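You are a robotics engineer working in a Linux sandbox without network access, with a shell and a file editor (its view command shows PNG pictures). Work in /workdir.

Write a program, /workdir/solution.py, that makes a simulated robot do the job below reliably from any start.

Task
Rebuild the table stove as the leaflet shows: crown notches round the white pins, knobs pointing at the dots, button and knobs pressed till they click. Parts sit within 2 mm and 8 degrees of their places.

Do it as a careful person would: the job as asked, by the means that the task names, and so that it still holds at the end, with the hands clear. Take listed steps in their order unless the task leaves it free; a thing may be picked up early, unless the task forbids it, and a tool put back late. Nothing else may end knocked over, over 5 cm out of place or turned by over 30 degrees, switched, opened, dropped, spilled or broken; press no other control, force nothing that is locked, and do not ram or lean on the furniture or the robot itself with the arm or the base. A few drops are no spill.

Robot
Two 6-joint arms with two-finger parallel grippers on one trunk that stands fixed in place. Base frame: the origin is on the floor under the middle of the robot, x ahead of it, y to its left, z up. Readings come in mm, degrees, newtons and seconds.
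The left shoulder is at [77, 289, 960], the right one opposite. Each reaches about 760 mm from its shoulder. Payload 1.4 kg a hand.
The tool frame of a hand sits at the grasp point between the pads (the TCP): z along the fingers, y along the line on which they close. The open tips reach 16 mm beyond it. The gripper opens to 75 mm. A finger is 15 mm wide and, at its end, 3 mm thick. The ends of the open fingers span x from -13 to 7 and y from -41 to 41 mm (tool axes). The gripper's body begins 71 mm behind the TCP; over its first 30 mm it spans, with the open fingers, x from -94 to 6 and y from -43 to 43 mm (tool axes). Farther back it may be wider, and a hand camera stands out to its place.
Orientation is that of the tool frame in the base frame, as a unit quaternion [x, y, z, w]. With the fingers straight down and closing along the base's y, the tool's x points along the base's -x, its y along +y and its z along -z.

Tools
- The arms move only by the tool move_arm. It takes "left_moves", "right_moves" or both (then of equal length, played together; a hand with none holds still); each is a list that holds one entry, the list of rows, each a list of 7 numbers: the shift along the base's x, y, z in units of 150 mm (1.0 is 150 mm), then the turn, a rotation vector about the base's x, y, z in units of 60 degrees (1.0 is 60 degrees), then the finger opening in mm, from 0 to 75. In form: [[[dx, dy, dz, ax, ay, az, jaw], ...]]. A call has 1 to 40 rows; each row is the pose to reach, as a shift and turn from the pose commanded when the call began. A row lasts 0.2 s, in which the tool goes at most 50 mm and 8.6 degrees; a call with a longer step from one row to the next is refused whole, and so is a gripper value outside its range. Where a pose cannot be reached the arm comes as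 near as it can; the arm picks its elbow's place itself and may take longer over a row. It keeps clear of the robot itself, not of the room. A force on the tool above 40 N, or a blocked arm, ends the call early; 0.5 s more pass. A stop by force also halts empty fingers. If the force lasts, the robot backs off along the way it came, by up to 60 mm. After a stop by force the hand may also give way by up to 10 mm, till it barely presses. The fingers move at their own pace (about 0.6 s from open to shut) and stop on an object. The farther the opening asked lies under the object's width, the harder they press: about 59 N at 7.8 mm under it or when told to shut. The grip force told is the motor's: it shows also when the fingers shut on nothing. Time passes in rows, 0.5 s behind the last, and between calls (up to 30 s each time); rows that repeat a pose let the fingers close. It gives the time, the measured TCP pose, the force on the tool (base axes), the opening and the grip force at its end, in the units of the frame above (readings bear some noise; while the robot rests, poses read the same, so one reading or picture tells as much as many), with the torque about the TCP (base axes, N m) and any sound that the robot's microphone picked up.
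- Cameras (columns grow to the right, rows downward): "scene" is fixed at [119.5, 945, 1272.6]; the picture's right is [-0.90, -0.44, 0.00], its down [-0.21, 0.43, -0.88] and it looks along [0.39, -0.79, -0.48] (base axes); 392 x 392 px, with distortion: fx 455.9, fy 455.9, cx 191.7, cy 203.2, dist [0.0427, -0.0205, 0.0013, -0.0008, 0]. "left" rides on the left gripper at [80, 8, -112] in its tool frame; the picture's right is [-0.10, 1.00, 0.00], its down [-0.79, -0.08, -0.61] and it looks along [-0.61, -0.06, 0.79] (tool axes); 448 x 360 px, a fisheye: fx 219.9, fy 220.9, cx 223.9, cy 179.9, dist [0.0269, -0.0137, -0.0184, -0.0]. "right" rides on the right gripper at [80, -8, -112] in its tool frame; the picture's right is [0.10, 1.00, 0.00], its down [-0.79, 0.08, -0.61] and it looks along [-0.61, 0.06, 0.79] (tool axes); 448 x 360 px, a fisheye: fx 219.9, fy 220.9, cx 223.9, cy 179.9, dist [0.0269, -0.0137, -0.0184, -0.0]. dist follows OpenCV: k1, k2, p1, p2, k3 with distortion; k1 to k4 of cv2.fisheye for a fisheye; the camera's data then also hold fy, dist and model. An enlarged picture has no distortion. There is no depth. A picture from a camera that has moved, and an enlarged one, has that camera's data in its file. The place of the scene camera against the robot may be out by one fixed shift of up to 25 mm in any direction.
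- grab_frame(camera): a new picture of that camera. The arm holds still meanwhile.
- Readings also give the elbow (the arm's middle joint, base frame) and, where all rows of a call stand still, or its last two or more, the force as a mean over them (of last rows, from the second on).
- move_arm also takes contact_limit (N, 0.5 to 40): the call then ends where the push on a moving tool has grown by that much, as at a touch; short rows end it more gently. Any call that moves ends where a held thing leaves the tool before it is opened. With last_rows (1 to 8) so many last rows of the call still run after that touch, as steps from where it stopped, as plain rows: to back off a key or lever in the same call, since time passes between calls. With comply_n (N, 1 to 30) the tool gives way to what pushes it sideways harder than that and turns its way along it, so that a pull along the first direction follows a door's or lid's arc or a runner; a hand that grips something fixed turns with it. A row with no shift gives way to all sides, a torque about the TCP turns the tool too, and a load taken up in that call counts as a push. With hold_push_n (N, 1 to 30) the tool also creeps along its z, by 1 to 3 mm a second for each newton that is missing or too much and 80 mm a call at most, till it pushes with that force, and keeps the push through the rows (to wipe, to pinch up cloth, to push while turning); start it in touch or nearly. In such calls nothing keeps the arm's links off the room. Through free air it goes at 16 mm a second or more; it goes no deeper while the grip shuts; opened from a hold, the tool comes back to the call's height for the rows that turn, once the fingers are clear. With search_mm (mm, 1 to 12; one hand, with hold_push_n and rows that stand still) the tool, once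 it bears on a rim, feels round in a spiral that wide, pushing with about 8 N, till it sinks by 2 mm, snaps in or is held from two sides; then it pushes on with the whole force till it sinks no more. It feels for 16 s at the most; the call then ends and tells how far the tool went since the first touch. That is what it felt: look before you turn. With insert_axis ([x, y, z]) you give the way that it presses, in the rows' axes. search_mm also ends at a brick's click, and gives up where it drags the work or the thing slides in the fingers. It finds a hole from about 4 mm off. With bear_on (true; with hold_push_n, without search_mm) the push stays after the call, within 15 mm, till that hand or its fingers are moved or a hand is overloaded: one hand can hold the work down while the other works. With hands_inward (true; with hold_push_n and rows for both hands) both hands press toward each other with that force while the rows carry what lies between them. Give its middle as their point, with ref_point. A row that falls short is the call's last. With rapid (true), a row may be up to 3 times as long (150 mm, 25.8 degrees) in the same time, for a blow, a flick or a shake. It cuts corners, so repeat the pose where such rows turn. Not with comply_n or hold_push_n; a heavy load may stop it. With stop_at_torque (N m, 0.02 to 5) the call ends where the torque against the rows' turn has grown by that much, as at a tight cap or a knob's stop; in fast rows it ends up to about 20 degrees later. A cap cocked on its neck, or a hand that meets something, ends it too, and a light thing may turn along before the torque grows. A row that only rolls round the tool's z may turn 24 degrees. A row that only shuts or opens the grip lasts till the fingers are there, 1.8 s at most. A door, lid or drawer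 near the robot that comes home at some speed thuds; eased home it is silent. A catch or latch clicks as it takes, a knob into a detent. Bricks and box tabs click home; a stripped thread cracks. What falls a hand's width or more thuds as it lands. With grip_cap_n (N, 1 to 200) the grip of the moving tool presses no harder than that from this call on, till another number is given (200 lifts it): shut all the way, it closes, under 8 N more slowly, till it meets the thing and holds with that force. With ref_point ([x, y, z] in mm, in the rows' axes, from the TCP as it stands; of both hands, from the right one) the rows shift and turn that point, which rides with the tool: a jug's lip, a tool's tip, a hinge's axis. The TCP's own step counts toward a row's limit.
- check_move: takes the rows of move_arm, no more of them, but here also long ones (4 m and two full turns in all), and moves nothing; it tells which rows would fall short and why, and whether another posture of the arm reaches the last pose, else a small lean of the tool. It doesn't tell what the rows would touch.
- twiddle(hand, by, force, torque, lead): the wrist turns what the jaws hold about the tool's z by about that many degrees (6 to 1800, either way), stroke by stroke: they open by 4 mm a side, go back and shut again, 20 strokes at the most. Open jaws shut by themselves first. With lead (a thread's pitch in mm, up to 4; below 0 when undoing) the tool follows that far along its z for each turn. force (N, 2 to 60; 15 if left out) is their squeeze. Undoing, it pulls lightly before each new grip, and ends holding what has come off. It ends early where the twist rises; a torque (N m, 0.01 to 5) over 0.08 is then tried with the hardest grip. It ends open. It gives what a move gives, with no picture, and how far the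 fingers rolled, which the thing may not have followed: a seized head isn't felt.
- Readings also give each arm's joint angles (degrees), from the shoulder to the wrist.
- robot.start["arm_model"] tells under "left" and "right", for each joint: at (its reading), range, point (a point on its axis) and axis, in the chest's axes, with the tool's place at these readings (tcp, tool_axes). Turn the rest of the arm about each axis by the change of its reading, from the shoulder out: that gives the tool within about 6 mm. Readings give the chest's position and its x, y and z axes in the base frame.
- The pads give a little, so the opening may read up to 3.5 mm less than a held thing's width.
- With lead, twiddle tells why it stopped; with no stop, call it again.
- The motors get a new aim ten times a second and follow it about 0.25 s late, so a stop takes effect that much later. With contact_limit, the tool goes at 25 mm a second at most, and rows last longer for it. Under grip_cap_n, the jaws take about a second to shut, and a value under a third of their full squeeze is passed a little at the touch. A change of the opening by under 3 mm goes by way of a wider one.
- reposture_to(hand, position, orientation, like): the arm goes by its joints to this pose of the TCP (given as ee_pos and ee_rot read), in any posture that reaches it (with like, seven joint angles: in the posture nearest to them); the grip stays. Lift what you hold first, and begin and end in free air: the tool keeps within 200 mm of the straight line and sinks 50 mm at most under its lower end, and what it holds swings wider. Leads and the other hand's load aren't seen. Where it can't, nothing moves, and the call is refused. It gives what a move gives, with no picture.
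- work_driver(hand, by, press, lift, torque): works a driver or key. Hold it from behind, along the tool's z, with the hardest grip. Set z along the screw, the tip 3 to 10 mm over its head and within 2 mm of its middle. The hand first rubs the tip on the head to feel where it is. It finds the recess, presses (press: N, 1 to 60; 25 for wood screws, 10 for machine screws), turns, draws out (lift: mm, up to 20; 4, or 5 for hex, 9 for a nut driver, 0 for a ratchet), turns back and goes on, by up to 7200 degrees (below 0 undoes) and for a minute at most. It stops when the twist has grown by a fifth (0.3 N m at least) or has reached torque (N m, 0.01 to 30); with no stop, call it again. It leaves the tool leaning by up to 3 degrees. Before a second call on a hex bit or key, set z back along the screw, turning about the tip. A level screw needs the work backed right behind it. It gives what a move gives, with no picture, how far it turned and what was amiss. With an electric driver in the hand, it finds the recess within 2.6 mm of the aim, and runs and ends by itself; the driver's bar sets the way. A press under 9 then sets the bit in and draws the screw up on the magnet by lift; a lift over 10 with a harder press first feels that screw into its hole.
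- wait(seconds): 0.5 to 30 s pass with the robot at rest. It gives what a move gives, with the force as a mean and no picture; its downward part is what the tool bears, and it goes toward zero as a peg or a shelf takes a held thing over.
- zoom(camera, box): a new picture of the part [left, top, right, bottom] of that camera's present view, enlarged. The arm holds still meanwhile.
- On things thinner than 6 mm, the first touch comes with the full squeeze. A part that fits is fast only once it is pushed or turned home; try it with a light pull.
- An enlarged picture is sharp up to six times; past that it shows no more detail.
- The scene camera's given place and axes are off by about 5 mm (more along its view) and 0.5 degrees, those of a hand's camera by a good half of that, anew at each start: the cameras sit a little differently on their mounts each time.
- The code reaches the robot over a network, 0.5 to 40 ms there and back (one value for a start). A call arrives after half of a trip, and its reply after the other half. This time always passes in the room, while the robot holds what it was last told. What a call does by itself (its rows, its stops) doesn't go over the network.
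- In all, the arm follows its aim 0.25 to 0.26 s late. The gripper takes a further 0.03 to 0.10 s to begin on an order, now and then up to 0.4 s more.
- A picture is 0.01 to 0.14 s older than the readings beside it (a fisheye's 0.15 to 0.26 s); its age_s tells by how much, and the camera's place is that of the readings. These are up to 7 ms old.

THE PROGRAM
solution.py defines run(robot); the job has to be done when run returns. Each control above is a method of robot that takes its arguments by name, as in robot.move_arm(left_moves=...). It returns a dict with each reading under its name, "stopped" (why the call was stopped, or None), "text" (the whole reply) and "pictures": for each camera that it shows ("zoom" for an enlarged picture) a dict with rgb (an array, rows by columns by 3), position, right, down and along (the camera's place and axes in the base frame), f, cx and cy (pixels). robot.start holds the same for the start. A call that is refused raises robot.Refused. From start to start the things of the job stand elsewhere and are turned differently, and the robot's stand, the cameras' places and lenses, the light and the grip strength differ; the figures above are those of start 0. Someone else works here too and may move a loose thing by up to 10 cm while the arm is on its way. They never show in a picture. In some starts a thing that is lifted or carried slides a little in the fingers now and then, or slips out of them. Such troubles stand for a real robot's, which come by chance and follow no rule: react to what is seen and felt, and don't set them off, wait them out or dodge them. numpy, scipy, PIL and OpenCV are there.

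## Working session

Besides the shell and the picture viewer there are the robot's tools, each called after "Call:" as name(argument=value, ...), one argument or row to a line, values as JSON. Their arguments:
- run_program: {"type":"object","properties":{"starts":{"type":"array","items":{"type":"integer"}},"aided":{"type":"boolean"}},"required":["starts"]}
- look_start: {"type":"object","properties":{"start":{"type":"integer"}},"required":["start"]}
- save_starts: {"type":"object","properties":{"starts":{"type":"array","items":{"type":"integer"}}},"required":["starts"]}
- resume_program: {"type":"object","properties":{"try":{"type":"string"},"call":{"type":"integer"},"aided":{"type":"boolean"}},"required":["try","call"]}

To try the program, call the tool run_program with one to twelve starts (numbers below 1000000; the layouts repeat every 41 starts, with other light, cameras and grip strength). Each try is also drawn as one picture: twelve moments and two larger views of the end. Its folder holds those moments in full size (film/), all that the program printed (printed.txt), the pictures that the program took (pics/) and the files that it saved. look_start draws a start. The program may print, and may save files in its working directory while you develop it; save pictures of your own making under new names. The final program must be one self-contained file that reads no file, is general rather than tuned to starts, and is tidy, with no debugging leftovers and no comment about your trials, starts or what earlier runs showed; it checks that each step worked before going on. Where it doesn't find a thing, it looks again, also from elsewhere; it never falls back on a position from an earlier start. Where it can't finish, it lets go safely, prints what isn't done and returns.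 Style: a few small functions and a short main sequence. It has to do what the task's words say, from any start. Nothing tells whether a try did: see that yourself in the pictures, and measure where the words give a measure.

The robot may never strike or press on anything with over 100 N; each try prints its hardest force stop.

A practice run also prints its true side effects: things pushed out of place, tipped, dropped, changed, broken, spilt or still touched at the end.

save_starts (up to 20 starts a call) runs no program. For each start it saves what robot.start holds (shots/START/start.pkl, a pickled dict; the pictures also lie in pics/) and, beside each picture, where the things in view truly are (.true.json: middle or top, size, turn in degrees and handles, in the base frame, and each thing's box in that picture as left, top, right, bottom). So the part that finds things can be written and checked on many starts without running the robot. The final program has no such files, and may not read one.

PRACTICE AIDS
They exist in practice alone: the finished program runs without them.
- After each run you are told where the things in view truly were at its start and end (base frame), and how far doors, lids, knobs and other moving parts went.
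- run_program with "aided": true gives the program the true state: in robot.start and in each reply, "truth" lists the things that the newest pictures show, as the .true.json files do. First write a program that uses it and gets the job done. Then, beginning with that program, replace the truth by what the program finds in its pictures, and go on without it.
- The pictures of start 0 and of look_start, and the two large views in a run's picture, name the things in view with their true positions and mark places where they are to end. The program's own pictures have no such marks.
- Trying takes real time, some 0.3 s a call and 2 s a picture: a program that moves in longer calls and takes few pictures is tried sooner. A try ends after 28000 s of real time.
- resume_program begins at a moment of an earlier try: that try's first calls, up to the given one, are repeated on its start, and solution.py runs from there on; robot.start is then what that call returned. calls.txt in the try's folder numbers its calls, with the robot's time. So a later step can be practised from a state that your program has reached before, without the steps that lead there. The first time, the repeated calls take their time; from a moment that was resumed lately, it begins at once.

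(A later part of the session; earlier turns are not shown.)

View /workdir/v/m.png

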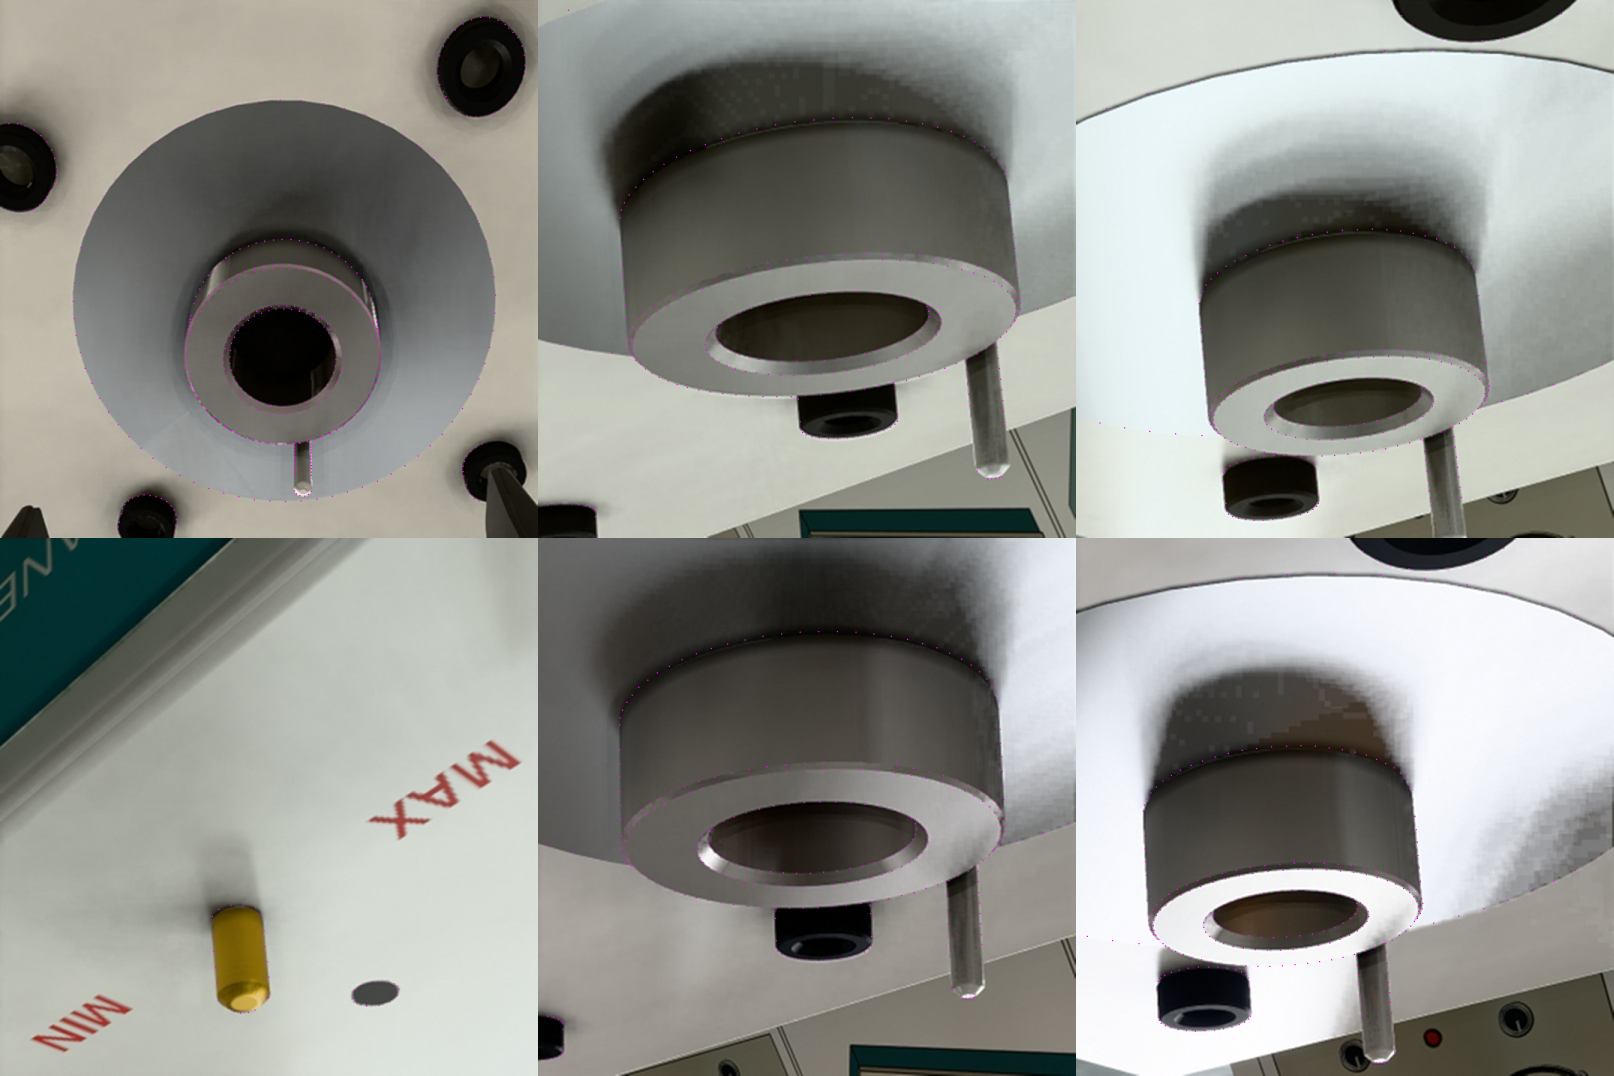

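```bash
cd /workdir && ls && ls dev src runs && wc -l src/*
```

```text
dev
pics
runs
shots
solution.py
src
start0
v
dev:
build.sh
cal1.py
cal2.py
cal3.py
dbg0.py
dim1.py
dim2.py
dimfit.py
e1.py
e2.py
e3.py
e4.py
e5.py
e6.py
e7.py
explib.py
explib2.py
fit.py
fr1.py
geo.py
kin.py
lay.py
mont.py
obs1.pkl
old_views.py
oldv.pkl
poses.pkl
sol.py
t1.py
t2.py
t3.py
t4.py
t5.py
ut.py

runs:
002_start1
003_start11
004_start8
006_start26
007_start26
008_start1
008_start27
009_start26
009_start8
010_start8
011_start19
011_start26

src:
s1_geo.py
s2_kin.py
s3_shape.py
s4_things.py
s5_view.py
s6_arm.py
s7_cal.py
   87 src/s1_geo.py
   45 src/s2_kin.py
   74 src/s3_shape.py
   65 src/s4_things.py
   98 src/s5_view.py
  127 src/s6_arm.py
  135 src/s7_cal.py
  631 total
```

```bash
cd /workdir && cat src/s1_geo.py src/s2_kin.py src/s3_shape.py src/s4_things.py
```

```text
"""Rebuilds the table stove in the leaflet's order: crowns, flame rings, caps, pan supports, button and knobs.

Each arm is first calibrated on pictures of the stove. Every part is then found by fitting its shape to the hand
camera's pictures, measured again in the fingers, set on its seat and checked there. Units: mm, degrees, newtons.
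Poses are 4 x 4 matrices; most functions also take arrays of them.
"""
from dataclasses import dataclass

import cv2
import numpy as np
from numpy.linalg import inv, norm
from scipy.optimize import least_squares
from scipy.spatial.transform import Rotation


# ---------------------------------------------------------------- geometry

def sin(degrees):
    return np.sin(np.radians(degrees))


def cos(degrees):
    return np.cos(np.radians(degrees))


def angle(y, x):
    return np.degrees(np.arctan2(y, x))


def unit(v):
    return v / (norm(v, axis=-1, keepdims=True) + 1e-12)


def shift(x, y, z):
    pose = np.zeros(np.broadcast(x, y, z).shape + (4, 4)) + np.eye(4)
    pose[..., 0, 3], pose[..., 1, 3], pose[..., 2, 3] = x, y, z
    return pose


def turn(axis, degrees):
    i, j = {"x": (1, 2), "y": (2, 0), "z": (0, 1)}[axis]
    pose = np.zeros(np.shape(degrees) + (4, 4)) + np.eye(4)
    pose[..., i, i] = pose[..., j, j] = cos(degrees)
    pose[..., j, i], pose[..., i, j] = sin(degrees), -sin(degrees)
    return pose


def pose_of(rotation, position):
    pose = shift(*np.moveaxis(np.asarray(position, float), -1, 0))
    pose[..., :3, :3] = rotation.as_matrix()
    return pose


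def from_twist(twist):
    """The pose for six numbers: a rotation vector, then a shift."""
    return pose_of(Rotation.from_rotvec(twist[..., :3], degrees=True), twist[..., 3:])


def to_twist(pose):
    return np.concatenate([Rotation.from_matrix(pose[..., :3, :3]).as_rotvec(degrees=True), pose[..., :3, 3]], -1)


def apply(pose, points):
    points = np.asarray(points, float)
    origin = pose[..., :3, 3] if points.ndim == 1 else pose[..., None, :3, 3]
    return points @ np.swapaxes(pose[..., :3, :3], -1, -2) + origin


def apart(a, b):
    """Distance and angle between two poses."""
    twist = to_twist(inv(a) @ b)
    return norm(twist[3:]), norm(twist[:3])


def lean(pose):
    """Angle between a pose's z axis and the vertical."""
    return np.degrees(np.arccos(np.clip(pose[..., 2, 2], -1, 1)))


def heading(pose):
    return angle(pose[..., 1, 0] - pose[..., 0, 1], pose[..., 0, 0] + pose[..., 1, 1])


def raised(pose, height):
    return shift(0, 0, height) @ pose


# ---------------------------------------------------------------- the arm's kinematics

UPPER_ARM, FOREARM, ELBOW_OFFSET = 264.0, np.hypot(245, 60), angle(60, 245)
JOINT_LOW = np.array([-140, -80, 29, -85, -84, -115])
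JOINT_HIGH = np.array([140, 112, 168, 85, 84, 115])
FINGERS_DOWN = turn("y", 180)


def forward(foot, joints):
    """Tool pose for the six joint angles of the arm that stands at foot."""
    swing, shoulder, elbow, wrist, yaw, roll = np.moveaxis(joints, -1, 0)
    forearm, pitch = shoulder + elbow - ELBOW_OFFSET, shoulder + elbow + wrist - 90
    out = 20 + UPPER_ARM * sin(shoulder) + FOREARM * sin(forearm) + 74.2 * cos(pitch)
    up = UPPER_ARM * cos(shoulder) + FOREARM * cos(forearm) - 74.2 * sin(pitch)
    hand = turn("y", pitch) @ turn("z", yaw) @ turn("x", roll) @ turn("y", 90) @ shift(44, 0, 166.2)
    return shift(*foot) @ turn("z", swing) @ shift(out, 0, up) @ hand


def inverse(foot, tool):
    """Joint angles for a tool pose. Beyond its reach the elbow comes out straight, which is outside its limits."""
    x, y, z = np.moveaxis(apply(tool, [-44, 0, -166.2]) - foot, -1, 0)
    swing = angle(y, x)
    hand = turn("z", -swing) @ tool
    pitch, yaw = angle(-hand[..., 2, 2], hand[..., 0, 2]), np.degrees(np.arcsin(np.clip(hand[..., 1, 2], -1, 1)))
    rest = turn("z", -yaw) @ turn("y", -pitch) @ hand
    out, up = np.hypot(x, y) - 20 - 74.2 * cos(pitch), z + 74.2 * sin(pitch)
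    cosine = (out ** 2 + up ** 2 - UPPER_ARM ** 2 - FOREARM ** 2) / (2 * UPPER_ARM * FOREARM)
    bend = np.degrees(np.arccos(np.clip(cosine, -1, 1)))
    shoulder = angle(out, up) - angle(FOREARM * sin(bend), UPPER_ARM + FOREARM * cos(bend))
    elbow = bend + ELBOW_OFFSET
    roll = angle(rest[..., 2, 1], rest[..., 1, 1])
    return np.stack([swing, shoulder, elbow, pitch + 90 - shoulder - elbow, yaw, roll], -1)


def sag(flaws, joints):
    """What the joints' true angles have beyond their readings: six offsets and a give under the arm's weight."""
    _, shoulder, elbow, wrist, yaw, _ = np.moveaxis(joints, -1, 0)
    pitch = shoulder + elbow + wrist - 90
    at_wrist = cos(pitch) * (0.9 + 0.45 * cos(yaw))
    at_elbow = at_wrist + 4.7 * sin(shoulder + elbow - ELBOW_OFFSET)
    at_shoulder = at_elbow + 7.7 * sin(shoulder)
    torques = np.stack([0 * yaw, at_shoulder, at_elbow, at_wrist, -0.45 * sin(pitch) * sin(yaw), 0 * yaw], -1)
    return flaws[:6] + torques * np.r_[0, flaws[6:10], 0]


# ---------------------------------------------------------------- shapes

class Shape:
    """The edges that a camera sees of a thing.

    bodies: (x, y, profile) of turned solids. A profile is a loop of corners (radius, height), from the bottom outward;
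    a corner with a third entry is too soft or dark to show unless it forms the outline.
    marks: lines of points drawn on the thing.  wires: (radius, line of points) of round rods.
    notch: half the width of a cut in the rim on the x axis.
    """

    def __init__(self, bodies=(), marks=(), wires=(), notch=0.0):
        rims, walls, slabs = [np.empty((0, 13))], [], []
        for x, y, corners in bodies:
            profile = np.array([corner[:2] for corner in corners], float)
            sides = np.roll(profile, -1, 0) - profile
            for k, ((r, z), (dr, dz)) in enumerate(zip(profile, sides)):
                if r > 0:
                    a = np.linspace(0, 360, int(np.clip(4 * r, 12, 72)), endpoint=False)
                    faces = [np.c_[up * cos(a), up * sin(a), 0 * a - out] for out, up in (sides[k - 1], sides[k])]
                    rim = np.c_[x + r * cos(a), y + r * sin(a), z + 0 * a, -sin(a), cos(a), 0 * a, faces[0], faces[1],
                                0 * a + (len(corners[k]) == 2)]
                    rims.append(rim[(abs(rim[:, 1]) >= notch) | (rim[:, 0] < 0.8 * profile[:, 0].max())])
                if r > 0 and dz > 3:
                    walls += [(x, y, r + t * dr, z + t * dz, dr / dz, side)
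                              for t in np.linspace(0.2, 0.8, int(dz / 2)) for side in (1, -1)]
            slabs += [(x, y, *slab) for slab in self.slices(profile)]
        self.marks = np.vstack([np.empty((0, 6))] + [self.sample(line, 1.0) for line in marks])
        self.wires = np.vstack([np.empty((0, 7))] + [np.insert(self.sample(line, 3.0), 6, r, 1) for r, line in wires])
        self.rims = np.vstack(rims)
        self.walls, self.slabs = np.reshape(walls, (-1, 6)).T, np.reshape(slabs, (-1, 6)).T
        self.points = np.vstack([self.rims[:, :3], self.wires[:, :3]])

    @staticmethod
    def sample(line, gap):
        """Points along a line, each with the line's direction."""
        line = np.array(line, float)
        return np.array([np.r_[a + (b - a) * (k + 0.5) / n, unit(b - a)] for a, b in zip(line, line[1:])
                         for n in [max(1, round(norm(b - a) / gap))] for k in range(n)])

    @staticmethod
    def slices(profile):
        """Flat rings (inner and outer radius, bottom, top) that fill a turned solid."""
        (r0, z0), (r1, z1) = profile.T, np.roll(profile, -1, 0).T
        levels = np.unique(z0)
        for low, high in zip(levels, levels[1:]):
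            k = (z0 < (low + high) / 2) != (z1 < (low + high) / 2)
            radii = np.array([np.sort(r0[k] + (z - z0[k]) / (z1[k] - z0[k]) * (r1[k] - r0[k])) for z in (low, high)])
            yield radii[:, 0].max() + 0.05 if radii[:, 0].any() else -1, radii[:, -1].min() - 0.05, low + 0.02, high - 0.02

    def hidden(self, points, eye):
        x, y, inner, outer, low, high = self.slabs
        ray = eye - points + 1e-6
        x, y, dx, dy = points[:, :1] - x, points[:, 1:2] - y, ray[:, :1], ray[:, 1:2]
        a, b = (low - points[:, 2:]) / ray[:, 2:], (high - points[:, 2:]) / ray[:, 2:]
        enter, leave = np.maximum(np.minimum(a, b), 0), np.minimum(np.maximum(a, b), 1)
        nearest = np.clip(-(x * dx + y * dy) / (dx * dx + dy * dy), enter, leave)
        r0, r1, r = ((x + t * dx) ** 2 + (y + t * dy) ** 2 for t in (enter, leave, nearest))
        return ((leave > enter) & (r < outer * abs(outer)) & (np.maximum(r0, r1) > inner * abs(inner))).any(1)

    def edges(self, eye):
        """Rows of point and direction for the edges and outlines seen from eye."""
        x, y, r, z, slope, side = self.walls
        grazing = (r + slope * (eye[2] - z)) / np.hypot(eye[0] - x, eye[1] - y)
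        a = angle(eye[1] - y, eye[0] - x) + side * np.degrees(np.arccos(np.clip(grazing, -1, 1)))
        walls = np.c_[x + r * cos(a), y + r * sin(a), z, slope * cos(a), slope * sin(a), 1 + 0 * a][abs(grazing) < 0.95]
        across = unit(np.cross(self.wires[:, 3:6], eye - self.wires[:, :3])) * self.wires[:, 6:]
        wires = [self.wires[:, :6] + sign * np.c_[across, 0 * across] for sign in (1, -1)]
        before, after = (((eye - self.rims[:, :3]) * self.rims[:, k:k + 3]).sum(1) > 0 for k in (6, 9))
        rims = self.rims[np.where(self.rims[:, 12], before | after, before != after), :6]
        edges = np.vstack([rims, walls, self.marks, *wires])
        return edges[~self.hidden(edges[:, :3], eye)]


# ---------------------------------------------------------------- the things of the job

TABLE, BOARD, STOVE_TOP = 740.0, 748.0, 797.0
BURNER_Y, SOCKET, STEM_X = 88.0, 45.25, -115.0
SOCKETS = np.array([(x * SOCKET, side * BURNER_Y + y * SOCKET, 4) for side in (1, -1) for x in (1, -1) for y in (1, -1)])


def peg(radius, height, chamfer):
    return [(0, 0), (radius, 0), (radius, height - chamfer), (radius - chamfer, height), (0, height)]


def stove_shape(large_side):
    """The bare stove. Its frame lies on the top between the burners, with x toward the white pins."""
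    bodies = [(x, y, [(0, 0), (7.5, 0), (7.5, 7), (5.4, 7), (4, 5.6), (4, 0.5), (0, 0.5)]) for x, y, _ in SOCKETS]
    for side, radius, bore, pin in ((large_side, 21, 11.4, 25.5), (-large_side, 16, 8.4, 20.8)):
        y = side * BURNER_Y
        bodies += [(0, y, [(0, -1), (47, 0.6), (0, 0.6)]), (pin, y, peg(1.9, 32, 1)), (STEM_X, y, peg(3, 12, 1.2)),
                   (0, y, [(0, 0.6), (radius, 0.6), (radius, 16.4), (radius - 0.6, 17), (bore + 1.2, 17), (bore, 15.8),
                           (bore, 1), (0, 1)]), (-91, y, [(0, -1), (2.6, 0.1), (0, 0.1)])]
    return Shape(bodies + [(STEM_X, 0, peg(3, 10, 1.2))])


def finger_hulls(gap):
    """Corner points, in the tool frame, of convex pieces that enclose the fingers and the gripper's body."""
    levels = [(16.5, -1.5, 3.2), (-14, -16, 9), (-45, -42, 22), (-66, -75, 28)]
    rings = {side: [[(x, side * (gap / 2 + y), z) for x in (7.5, back) for y in (0, thick)] for z, back, thick in levels]
             for side in (1, -1)}
    body = [(x, y, z) for x in (8, -94) for y in (-65, 65) for z in (-64, -110)]
    return [np.array(a + b) for ring in rings.values() for a, b in zip(ring, ring[1:])] + [np.array(body)]


def hand_points(gap):
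    """Points on the hand's outside, in the tool frame. The first eight lie on the fingertips."""
    finger = [(7, 1.5, 16), (-1, 1.5, 16), (7, 3, 2), (-7, 3, 2), (7, 7, -15), (-16, 7, -15), (7, 14, -35), (-31, 14, -35),
              (7, 26, -60), (-35, 26, -60), (-72, 26, -60)]
    fingers = [(x, side * (gap / 2 + y), z) for x, y, z in finger for side in (1, -1)]
    body = [(x, y, -71) for x in (6, -44, -94) for y in (-50, 0, 50)]
    wrist = [(-44 + x, y, z) for z in (-120, -180, -240) for x, y in ((40, 0), (0, 42), (0, -42), (-60, 0))]
    camera = [(x, y, z) for x, z in ((89, -104), (70, -119), (104, -124)) for y in (-20, 20)] + [(35, 0, -122)]
    return np.array(fingers + body + wrist + camera, float)


def block(x0, x1, y0, y1, top):
    return np.array([(x0, y0, top), (x1, y0, top), (x1, y1, top), (x0, y1, top)], float)


class Terrain:
    """A height map of all that the hand has to keep off. Each obstacle is a set of points: their hull and top count."""

    def __init__(self, obstacles):
        heights = np.full((480, 800), TABLE, np.float32)
        for points in sorted(obstacles, key=lambda points: points[:, 2].max()):
            cv2.fillConvexPoly(heights, cv2.convexHull(self.cells(points)[:, ::-1].copy()), float(points[:, 2].max()))
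        self.widened = [cv2.dilate(heights, cv2.getStructuringElement(cv2.MORPH_ELLIPSE, (n, n))) for n in (3, 7, 17)]

    @staticmethod
    def cells(points):
        return np.clip(np.round((points[..., :2] + [0, 800]) / 2), 0, [479, 799]).astype(np.int32)

    def depths(self, points):
        """How deep points lie in the obstacles, these being widened by 2, 6 and 16 mm."""
        i, j = np.moveaxis(self.cells(points), -1, 0)
        return [heights[i, j] - points[..., 2] for heights in self.widened]
```

```bash
cd /workdir && cat src/s5_view.py src/s6_arm.py
```

```text
# ---------------------------------------------------------------- fitting shapes to pictures

class View:
    """An enlarged picture and the place of the camera that took it."""

    def __init__(self, picture, pose):
        self.rgb, self.pose, self.eye = np.asarray(picture["rgb"]), pose, pose[:3, 3]
        self.focal, self.centre = picture["f"], np.array([picture["cx"], picture["cy"]])
        self.tones = cv2.GaussianBlur(self.rgb.astype(np.float32), (0, 0), 0.7)
        self.clear = np.pad(np.ones(np.array(self.rgb.shape[:2]) - 6, np.uint8), 3)

    def project(self, points):
        local = apply(inv(self.pose), points)
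        return self.centre + self.focal * local[..., :2] / np.maximum(local[..., 2:], 1.0)

    def onto(self, pixels, height):
        """Where the rays through these pixels meet a level plane."""
        flat = (np.asarray(pixels, float) - self.centre) / self.focal
        rays = np.concatenate([flat, np.ones_like(flat[..., :1])], -1) @ self.pose[:3, :3].T
        return self.eye + rays * (height - self.eye[2]) / np.minimum(rays[..., 2:], -1e-3)

    def scale(self, point):
        """Pixels per mm at a point."""
        return self.focal / max(apply(inv(self.pose), point)[2], 1.0)

    def cover(self, points):
        """Leaves what lies behind these points out of later fits."""
        hull = cv2.convexHull(np.clip(self.project(points), -9000, 9000).astype(np.int32))
        cv2.fillConvexPoly(self.clear, hull, 0)
        cv2.polylines(self.clear, [hull], True, 0, 5)

    def shows(self, pixels):
        u, v = np.clip(np.round(pixels), 0, np.array(self.clear.shape[::-1]) - 1).astype(int).T
        return self.clear[v, u].T > 0

    def trace(self, pose, edges):
        """Pixels of a thing's edge points, and the unit normals of the edges there."""
        pixels = self.project(apply(pose, edges[:, :3]))
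        along = unit(self.project(apply(pose, edges[:, :3] + 0.1 * edges[:, 3:])) - pixels)
        return pixels, along[:, ::-1] * [1, -1]

    def steps(self, pixels, normals, offsets):
        """How sharply the colour changes across each edge, at these offsets from it."""
        pitch = offsets[1] - offsets[0]
        across = pixels[:, None] + np.r_[offsets[0] - pitch, offsets, offsets[-1] + pitch][:, None] * normals[:, None]
        along = (normals[:, ::-1] * [1, -1])[:, None]
        tones = sum(cv2.remap(self.tones, (across + k * along).astype(np.float32), None, cv2.INTER_LINEAR,
                              borderMode=cv2.BORDER_REPLICATE) for k in (-1.5, 0, 1.5)) / 3
        return norm((tones[:, 2:] - tones[:, :-2]) / np.sqrt(tones.mean(1, keepdims=True) + 8), axis=2) / (4 * pitch)

    def nearest_edges(self, pixels, normals, reach):
        """Offset to the likeliest edge within reach pixels of each point, and how much that edge counts."""
        pitch = max(0.5, reach / 10)
        offsets = np.arange(-np.ceil(reach / pitch) - 1, np.ceil(reach / pitch) + 2) * pitch
        steps = self.steps(pixels, normals, offsets)
        before, peak, after = steps[:, :-2], steps[:, 1:-1], steps[:, 2:]
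        merit = ((peak >= before) & (peak > after)) * np.minimum(peak, 0.6) * np.exp(-1.4 * (offsets[1:-1] / reach) ** 2)
        best = np.arange(len(pixels)), merit.argmax(1)
        fine = 0.5 * (before - after)[best] / np.minimum((before - 2 * peak + after)[best], -1e-6)
        weight = np.clip((peak[best] - 0.07) / 0.3, 0, 1) * (merit[best] > 0) * self.shows(pixels)
        return offsets[1:-1][best[1]] + pitch * np.clip(fine, -0.5, 0.5), weight


@dataclass
class Fit:
    pose: np.ndarray
    score: float            # share of the visible edges that the picture bears out
    seen: float             # share of the edges that is in view
    certainty: np.ndarray   # inverse covariance of a twist in the thing's own frame


def refine(view, shape, pose, reaches, leeway, expected=None):
    """Draws a shape's edges onto the picture's, in rounds of shrinking reach (pixels).

    leeway: how far (six numbers, as a twist) the pose may well lie from the expected one.
    """
    expected = pose if expected is None else expected
    prior = np.diag(1 / np.square(leeway, dtype=float))
    for k, reach in enumerate(reaches):
        if k % 3 == 0:
            edges = shape.edges(apply(inv(pose), view.eye))
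            points = edges[:, :3]
        pixels, normals = view.trace(pose, edges)
        offsets, weights = view.nearest_edges(pixels, normals, reach)
        slopes = np.stack([((view.project(apply(pose, points + 0.01 * axis)) - pixels) * normals).sum(1) / 0.01
                           for axis in np.eye(3)], 1)
        slopes = np.c_[np.radians(np.cross(points, slopes)), slopes]
        pull, twist, spread = prior @ to_twist(inv(expected) @ pose), np.zeros(6), 0.3 * reach
        for _ in range(5):
            trust = weights / (spread ** 2 + (offsets - slopes @ twist) ** 2) / 4
            certainty = slopes.T @ (trust[:, None] * slopes) + prior
            twist = np.linalg.solve(certainty, slopes.T @ (trust * offsets) - pull)
        pose = pose @ from_twist(twist)
    shown = view.shows(pixels)
    score = (weights * np.exp(-0.5 * ((offsets - slopes @ twist) / 0.6) ** 2)).sum() / max(shown.sum(), 30)
    return Fit(pose, score, shown.mean(), certainty)


# ---------------------------------------------------------------- an arm with its camera

class Arm:
    """Moves by true poses: what the motors read is corrected by the flaws that calibration has found."""

    def __init__(self, robot, side):
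        self.robot, self.side = robot, side
        self.foot = np.array([60.0, 300.0 if side == "left" else -300.0, 960.0])
        self.flaws, self.jaw = np.zeros(16), 75.0
        self.note(robot.start)
        self.aim = self.reading
        self.fisheye = robot.start["pictures"][side]
        self.mount = inv(self.reading) @ self.camera_reading(self.fisheye)

    @staticmethod
    def camera_reading(picture):
        axes = np.transpose([picture["right"], picture["down"], picture["along"]])
        return pose_of(Rotation.from_matrix(axes), picture["position"])

    def note(self, reply):
        self.reading = pose_of(Rotation.from_quat(reply[self.side + "_ee_rot"]), reply[self.side + "_ee_pos"])
        self.gap, self.force = reply[self.side + "_finger_gap"], np.array(reply[self.side + "_contact_force"])

    @property
    def joints(self):
        return inverse(self.foot, self.reading)

    @property
    def tool(self):
        return self.tool_at(self.joints)

    @property
    def lens(self):
        """The camera's pose in the tool frame."""
        return self.mount @ from_twist(self.flaws[10:])

    def tool_at(self, joints):
        return forward(self.foot, joints + sag(self.flaws, joints))

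    def joints_for(self, tool):
        """The joint readings at which the tool truly has this pose."""
        true = inverse(self.foot, tool)
        return true - sag(self.flaws, true - sag(self.flaws, true - sag(self.flaws, true)))

    def rows(self, readings):
        turns = Rotation.from_matrix(readings[:, :3, :3] @ self.aim[:3, :3].T).as_rotvec(degrees=True)
        rows = np.c_[(readings[:, :3, 3] - self.aim[:3, 3]) / 150, turns / 60, np.full(len(turns), self.jaw)]
        return {self.side + "_moves": [rows.tolist()]}

    def play(self, readings, **options):
        """Commands these poses, one a row."""
        reply = self.robot.move_arm(**self.rows(readings), **options)
        self.note(reply)
        self.aim = self.reading if reply["stopped"] or "out of reach" in reply["text"] else readings[-1]
        return reply

    def slide(self, target, step=12.0, **options):
        """Moves on a straight line by as much as the tool is off the target."""
        end = forward(self.foot, self.joints_for(target))
        way = end[:3, 3] - self.reading[:3, 3]
        spin = Rotation.from_matrix(end[:3, :3] @ self.reading[:3, :3].T).as_rotvec(degrees=True)
        count = int(max(norm(way) / step, norm(spin) / 5)) + 1
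        parts = np.arange(1, count + 1)[:, None] / count
        turned = Rotation.from_rotvec(parts * spin, degrees=True) * Rotation.from_matrix(self.aim[:3, :3])
        return self.play(pose_of(turned, self.aim[:3, 3] + parts * way), **options)

    def settle(self, target, step=12.0, within=0.8):
        """Slides to the target and takes out what friction leaves. False if something stopped the hand."""
        for _ in range(3):
            if self.slide(target, step)["stopped"]:
                return False
            if apart(self.tool, target)[0] < within:
                break
        return True

    def route(self, target, terrain, points):
        """Poses to command, by the joints, on a way that the shoulder lifts just enough to clear the terrain."""
        start, end = inverse(self.foot, self.aim), self.joints_for(target)
        options = []
        for lift in range(0, 25, 4):
            corners = np.array([start, start, end, end]) - np.outer([0, lift, lift, 0], np.eye(6)[1])
            way = np.vstack([np.linspace(a, b, 30) for a, b in zip(corners, corners[1:])])
            depths = terrain.depths(apply(self.tool_at(way[30:60]), points))[2]
            options.append((max(depths.max() + 15, 0) + lift / 100, lift, way))
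        poses = forward(self.foot, min(options, key=lambda option: option[0])[2])
        steps = to_twist(inv(poses[:-1]) @ poses[1:])
        rows = np.cumsum(np.r_[0, np.maximum(norm(steps[:, 3:], axis=1) / 40, norm(steps[:, :3], axis=1) / 7) + 1e-9])
        count = int(rows[-1]) + 1
        times = np.r_[np.arange(1, count), count - 0.3, count, count] * rows[-1] / count
        way = min(options, key=lambda option: option[0])[2]
        return forward(self.foot, np.stack([np.interp(times, rows, joint) for joint in way.T], 1))

    def travel(self, target, terrain, load=()):
        """Goes to a pose in free air; load: points, in the tool frame, of what the hand holds."""
        points = np.vstack([hand_points(self.gap), np.reshape(load, (-1, 3))])
        for _ in range(3):
            poses = self.route(target, terrain, points)
            for chunk in np.array_split(poses, len(poses) // 24 + 1):
                if self.play(chunk)["stopped"]:
                    break
            distance, turned = apart(self.tool, target)
            if distance < 7 and turned < 2.5:
                return True
            self.aim = self.reading
        return False

    def set_jaw(self, opening, rows=1, **options):
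        self.jaw = float(np.clip(opening, 0, 75))
        return self.play(np.array([self.aim] * rows), **options)

    def look(self, points):
        """An enlarged picture that takes in these points."""
        x, y, z = apply(inv(self.tool @ self.lens), points).T
        spread = self.fisheye["f"] * np.arctan2(np.hypot(x, y), z) / np.hypot(x, y)
        pixels = np.c_[self.fisheye["cx"] + x * spread, self.fisheye["cy"] + y * spread]
        size = np.array(np.shape(self.fisheye["rgb"])[1::-1])
        low, high = np.clip(pixels.min(0), 0, size), np.clip(pixels.max(0), 0, size)
        half = np.clip((high - low).max() / 2, 38, 160)
        middle = np.clip((low + high) / 2, half, size - half)
        picture = self.robot.zoom(camera=self.side, box=np.r_[middle - half, middle + half].tolist())["pictures"]["zoom"]
        self.reading = self.camera_reading(picture) @ inv(self.mount)
        view = View(picture, self.tool @ self.lens)
        for hull in finger_hulls(self.gap):
            view.cover(apply(self.tool, hull))
        return view
```

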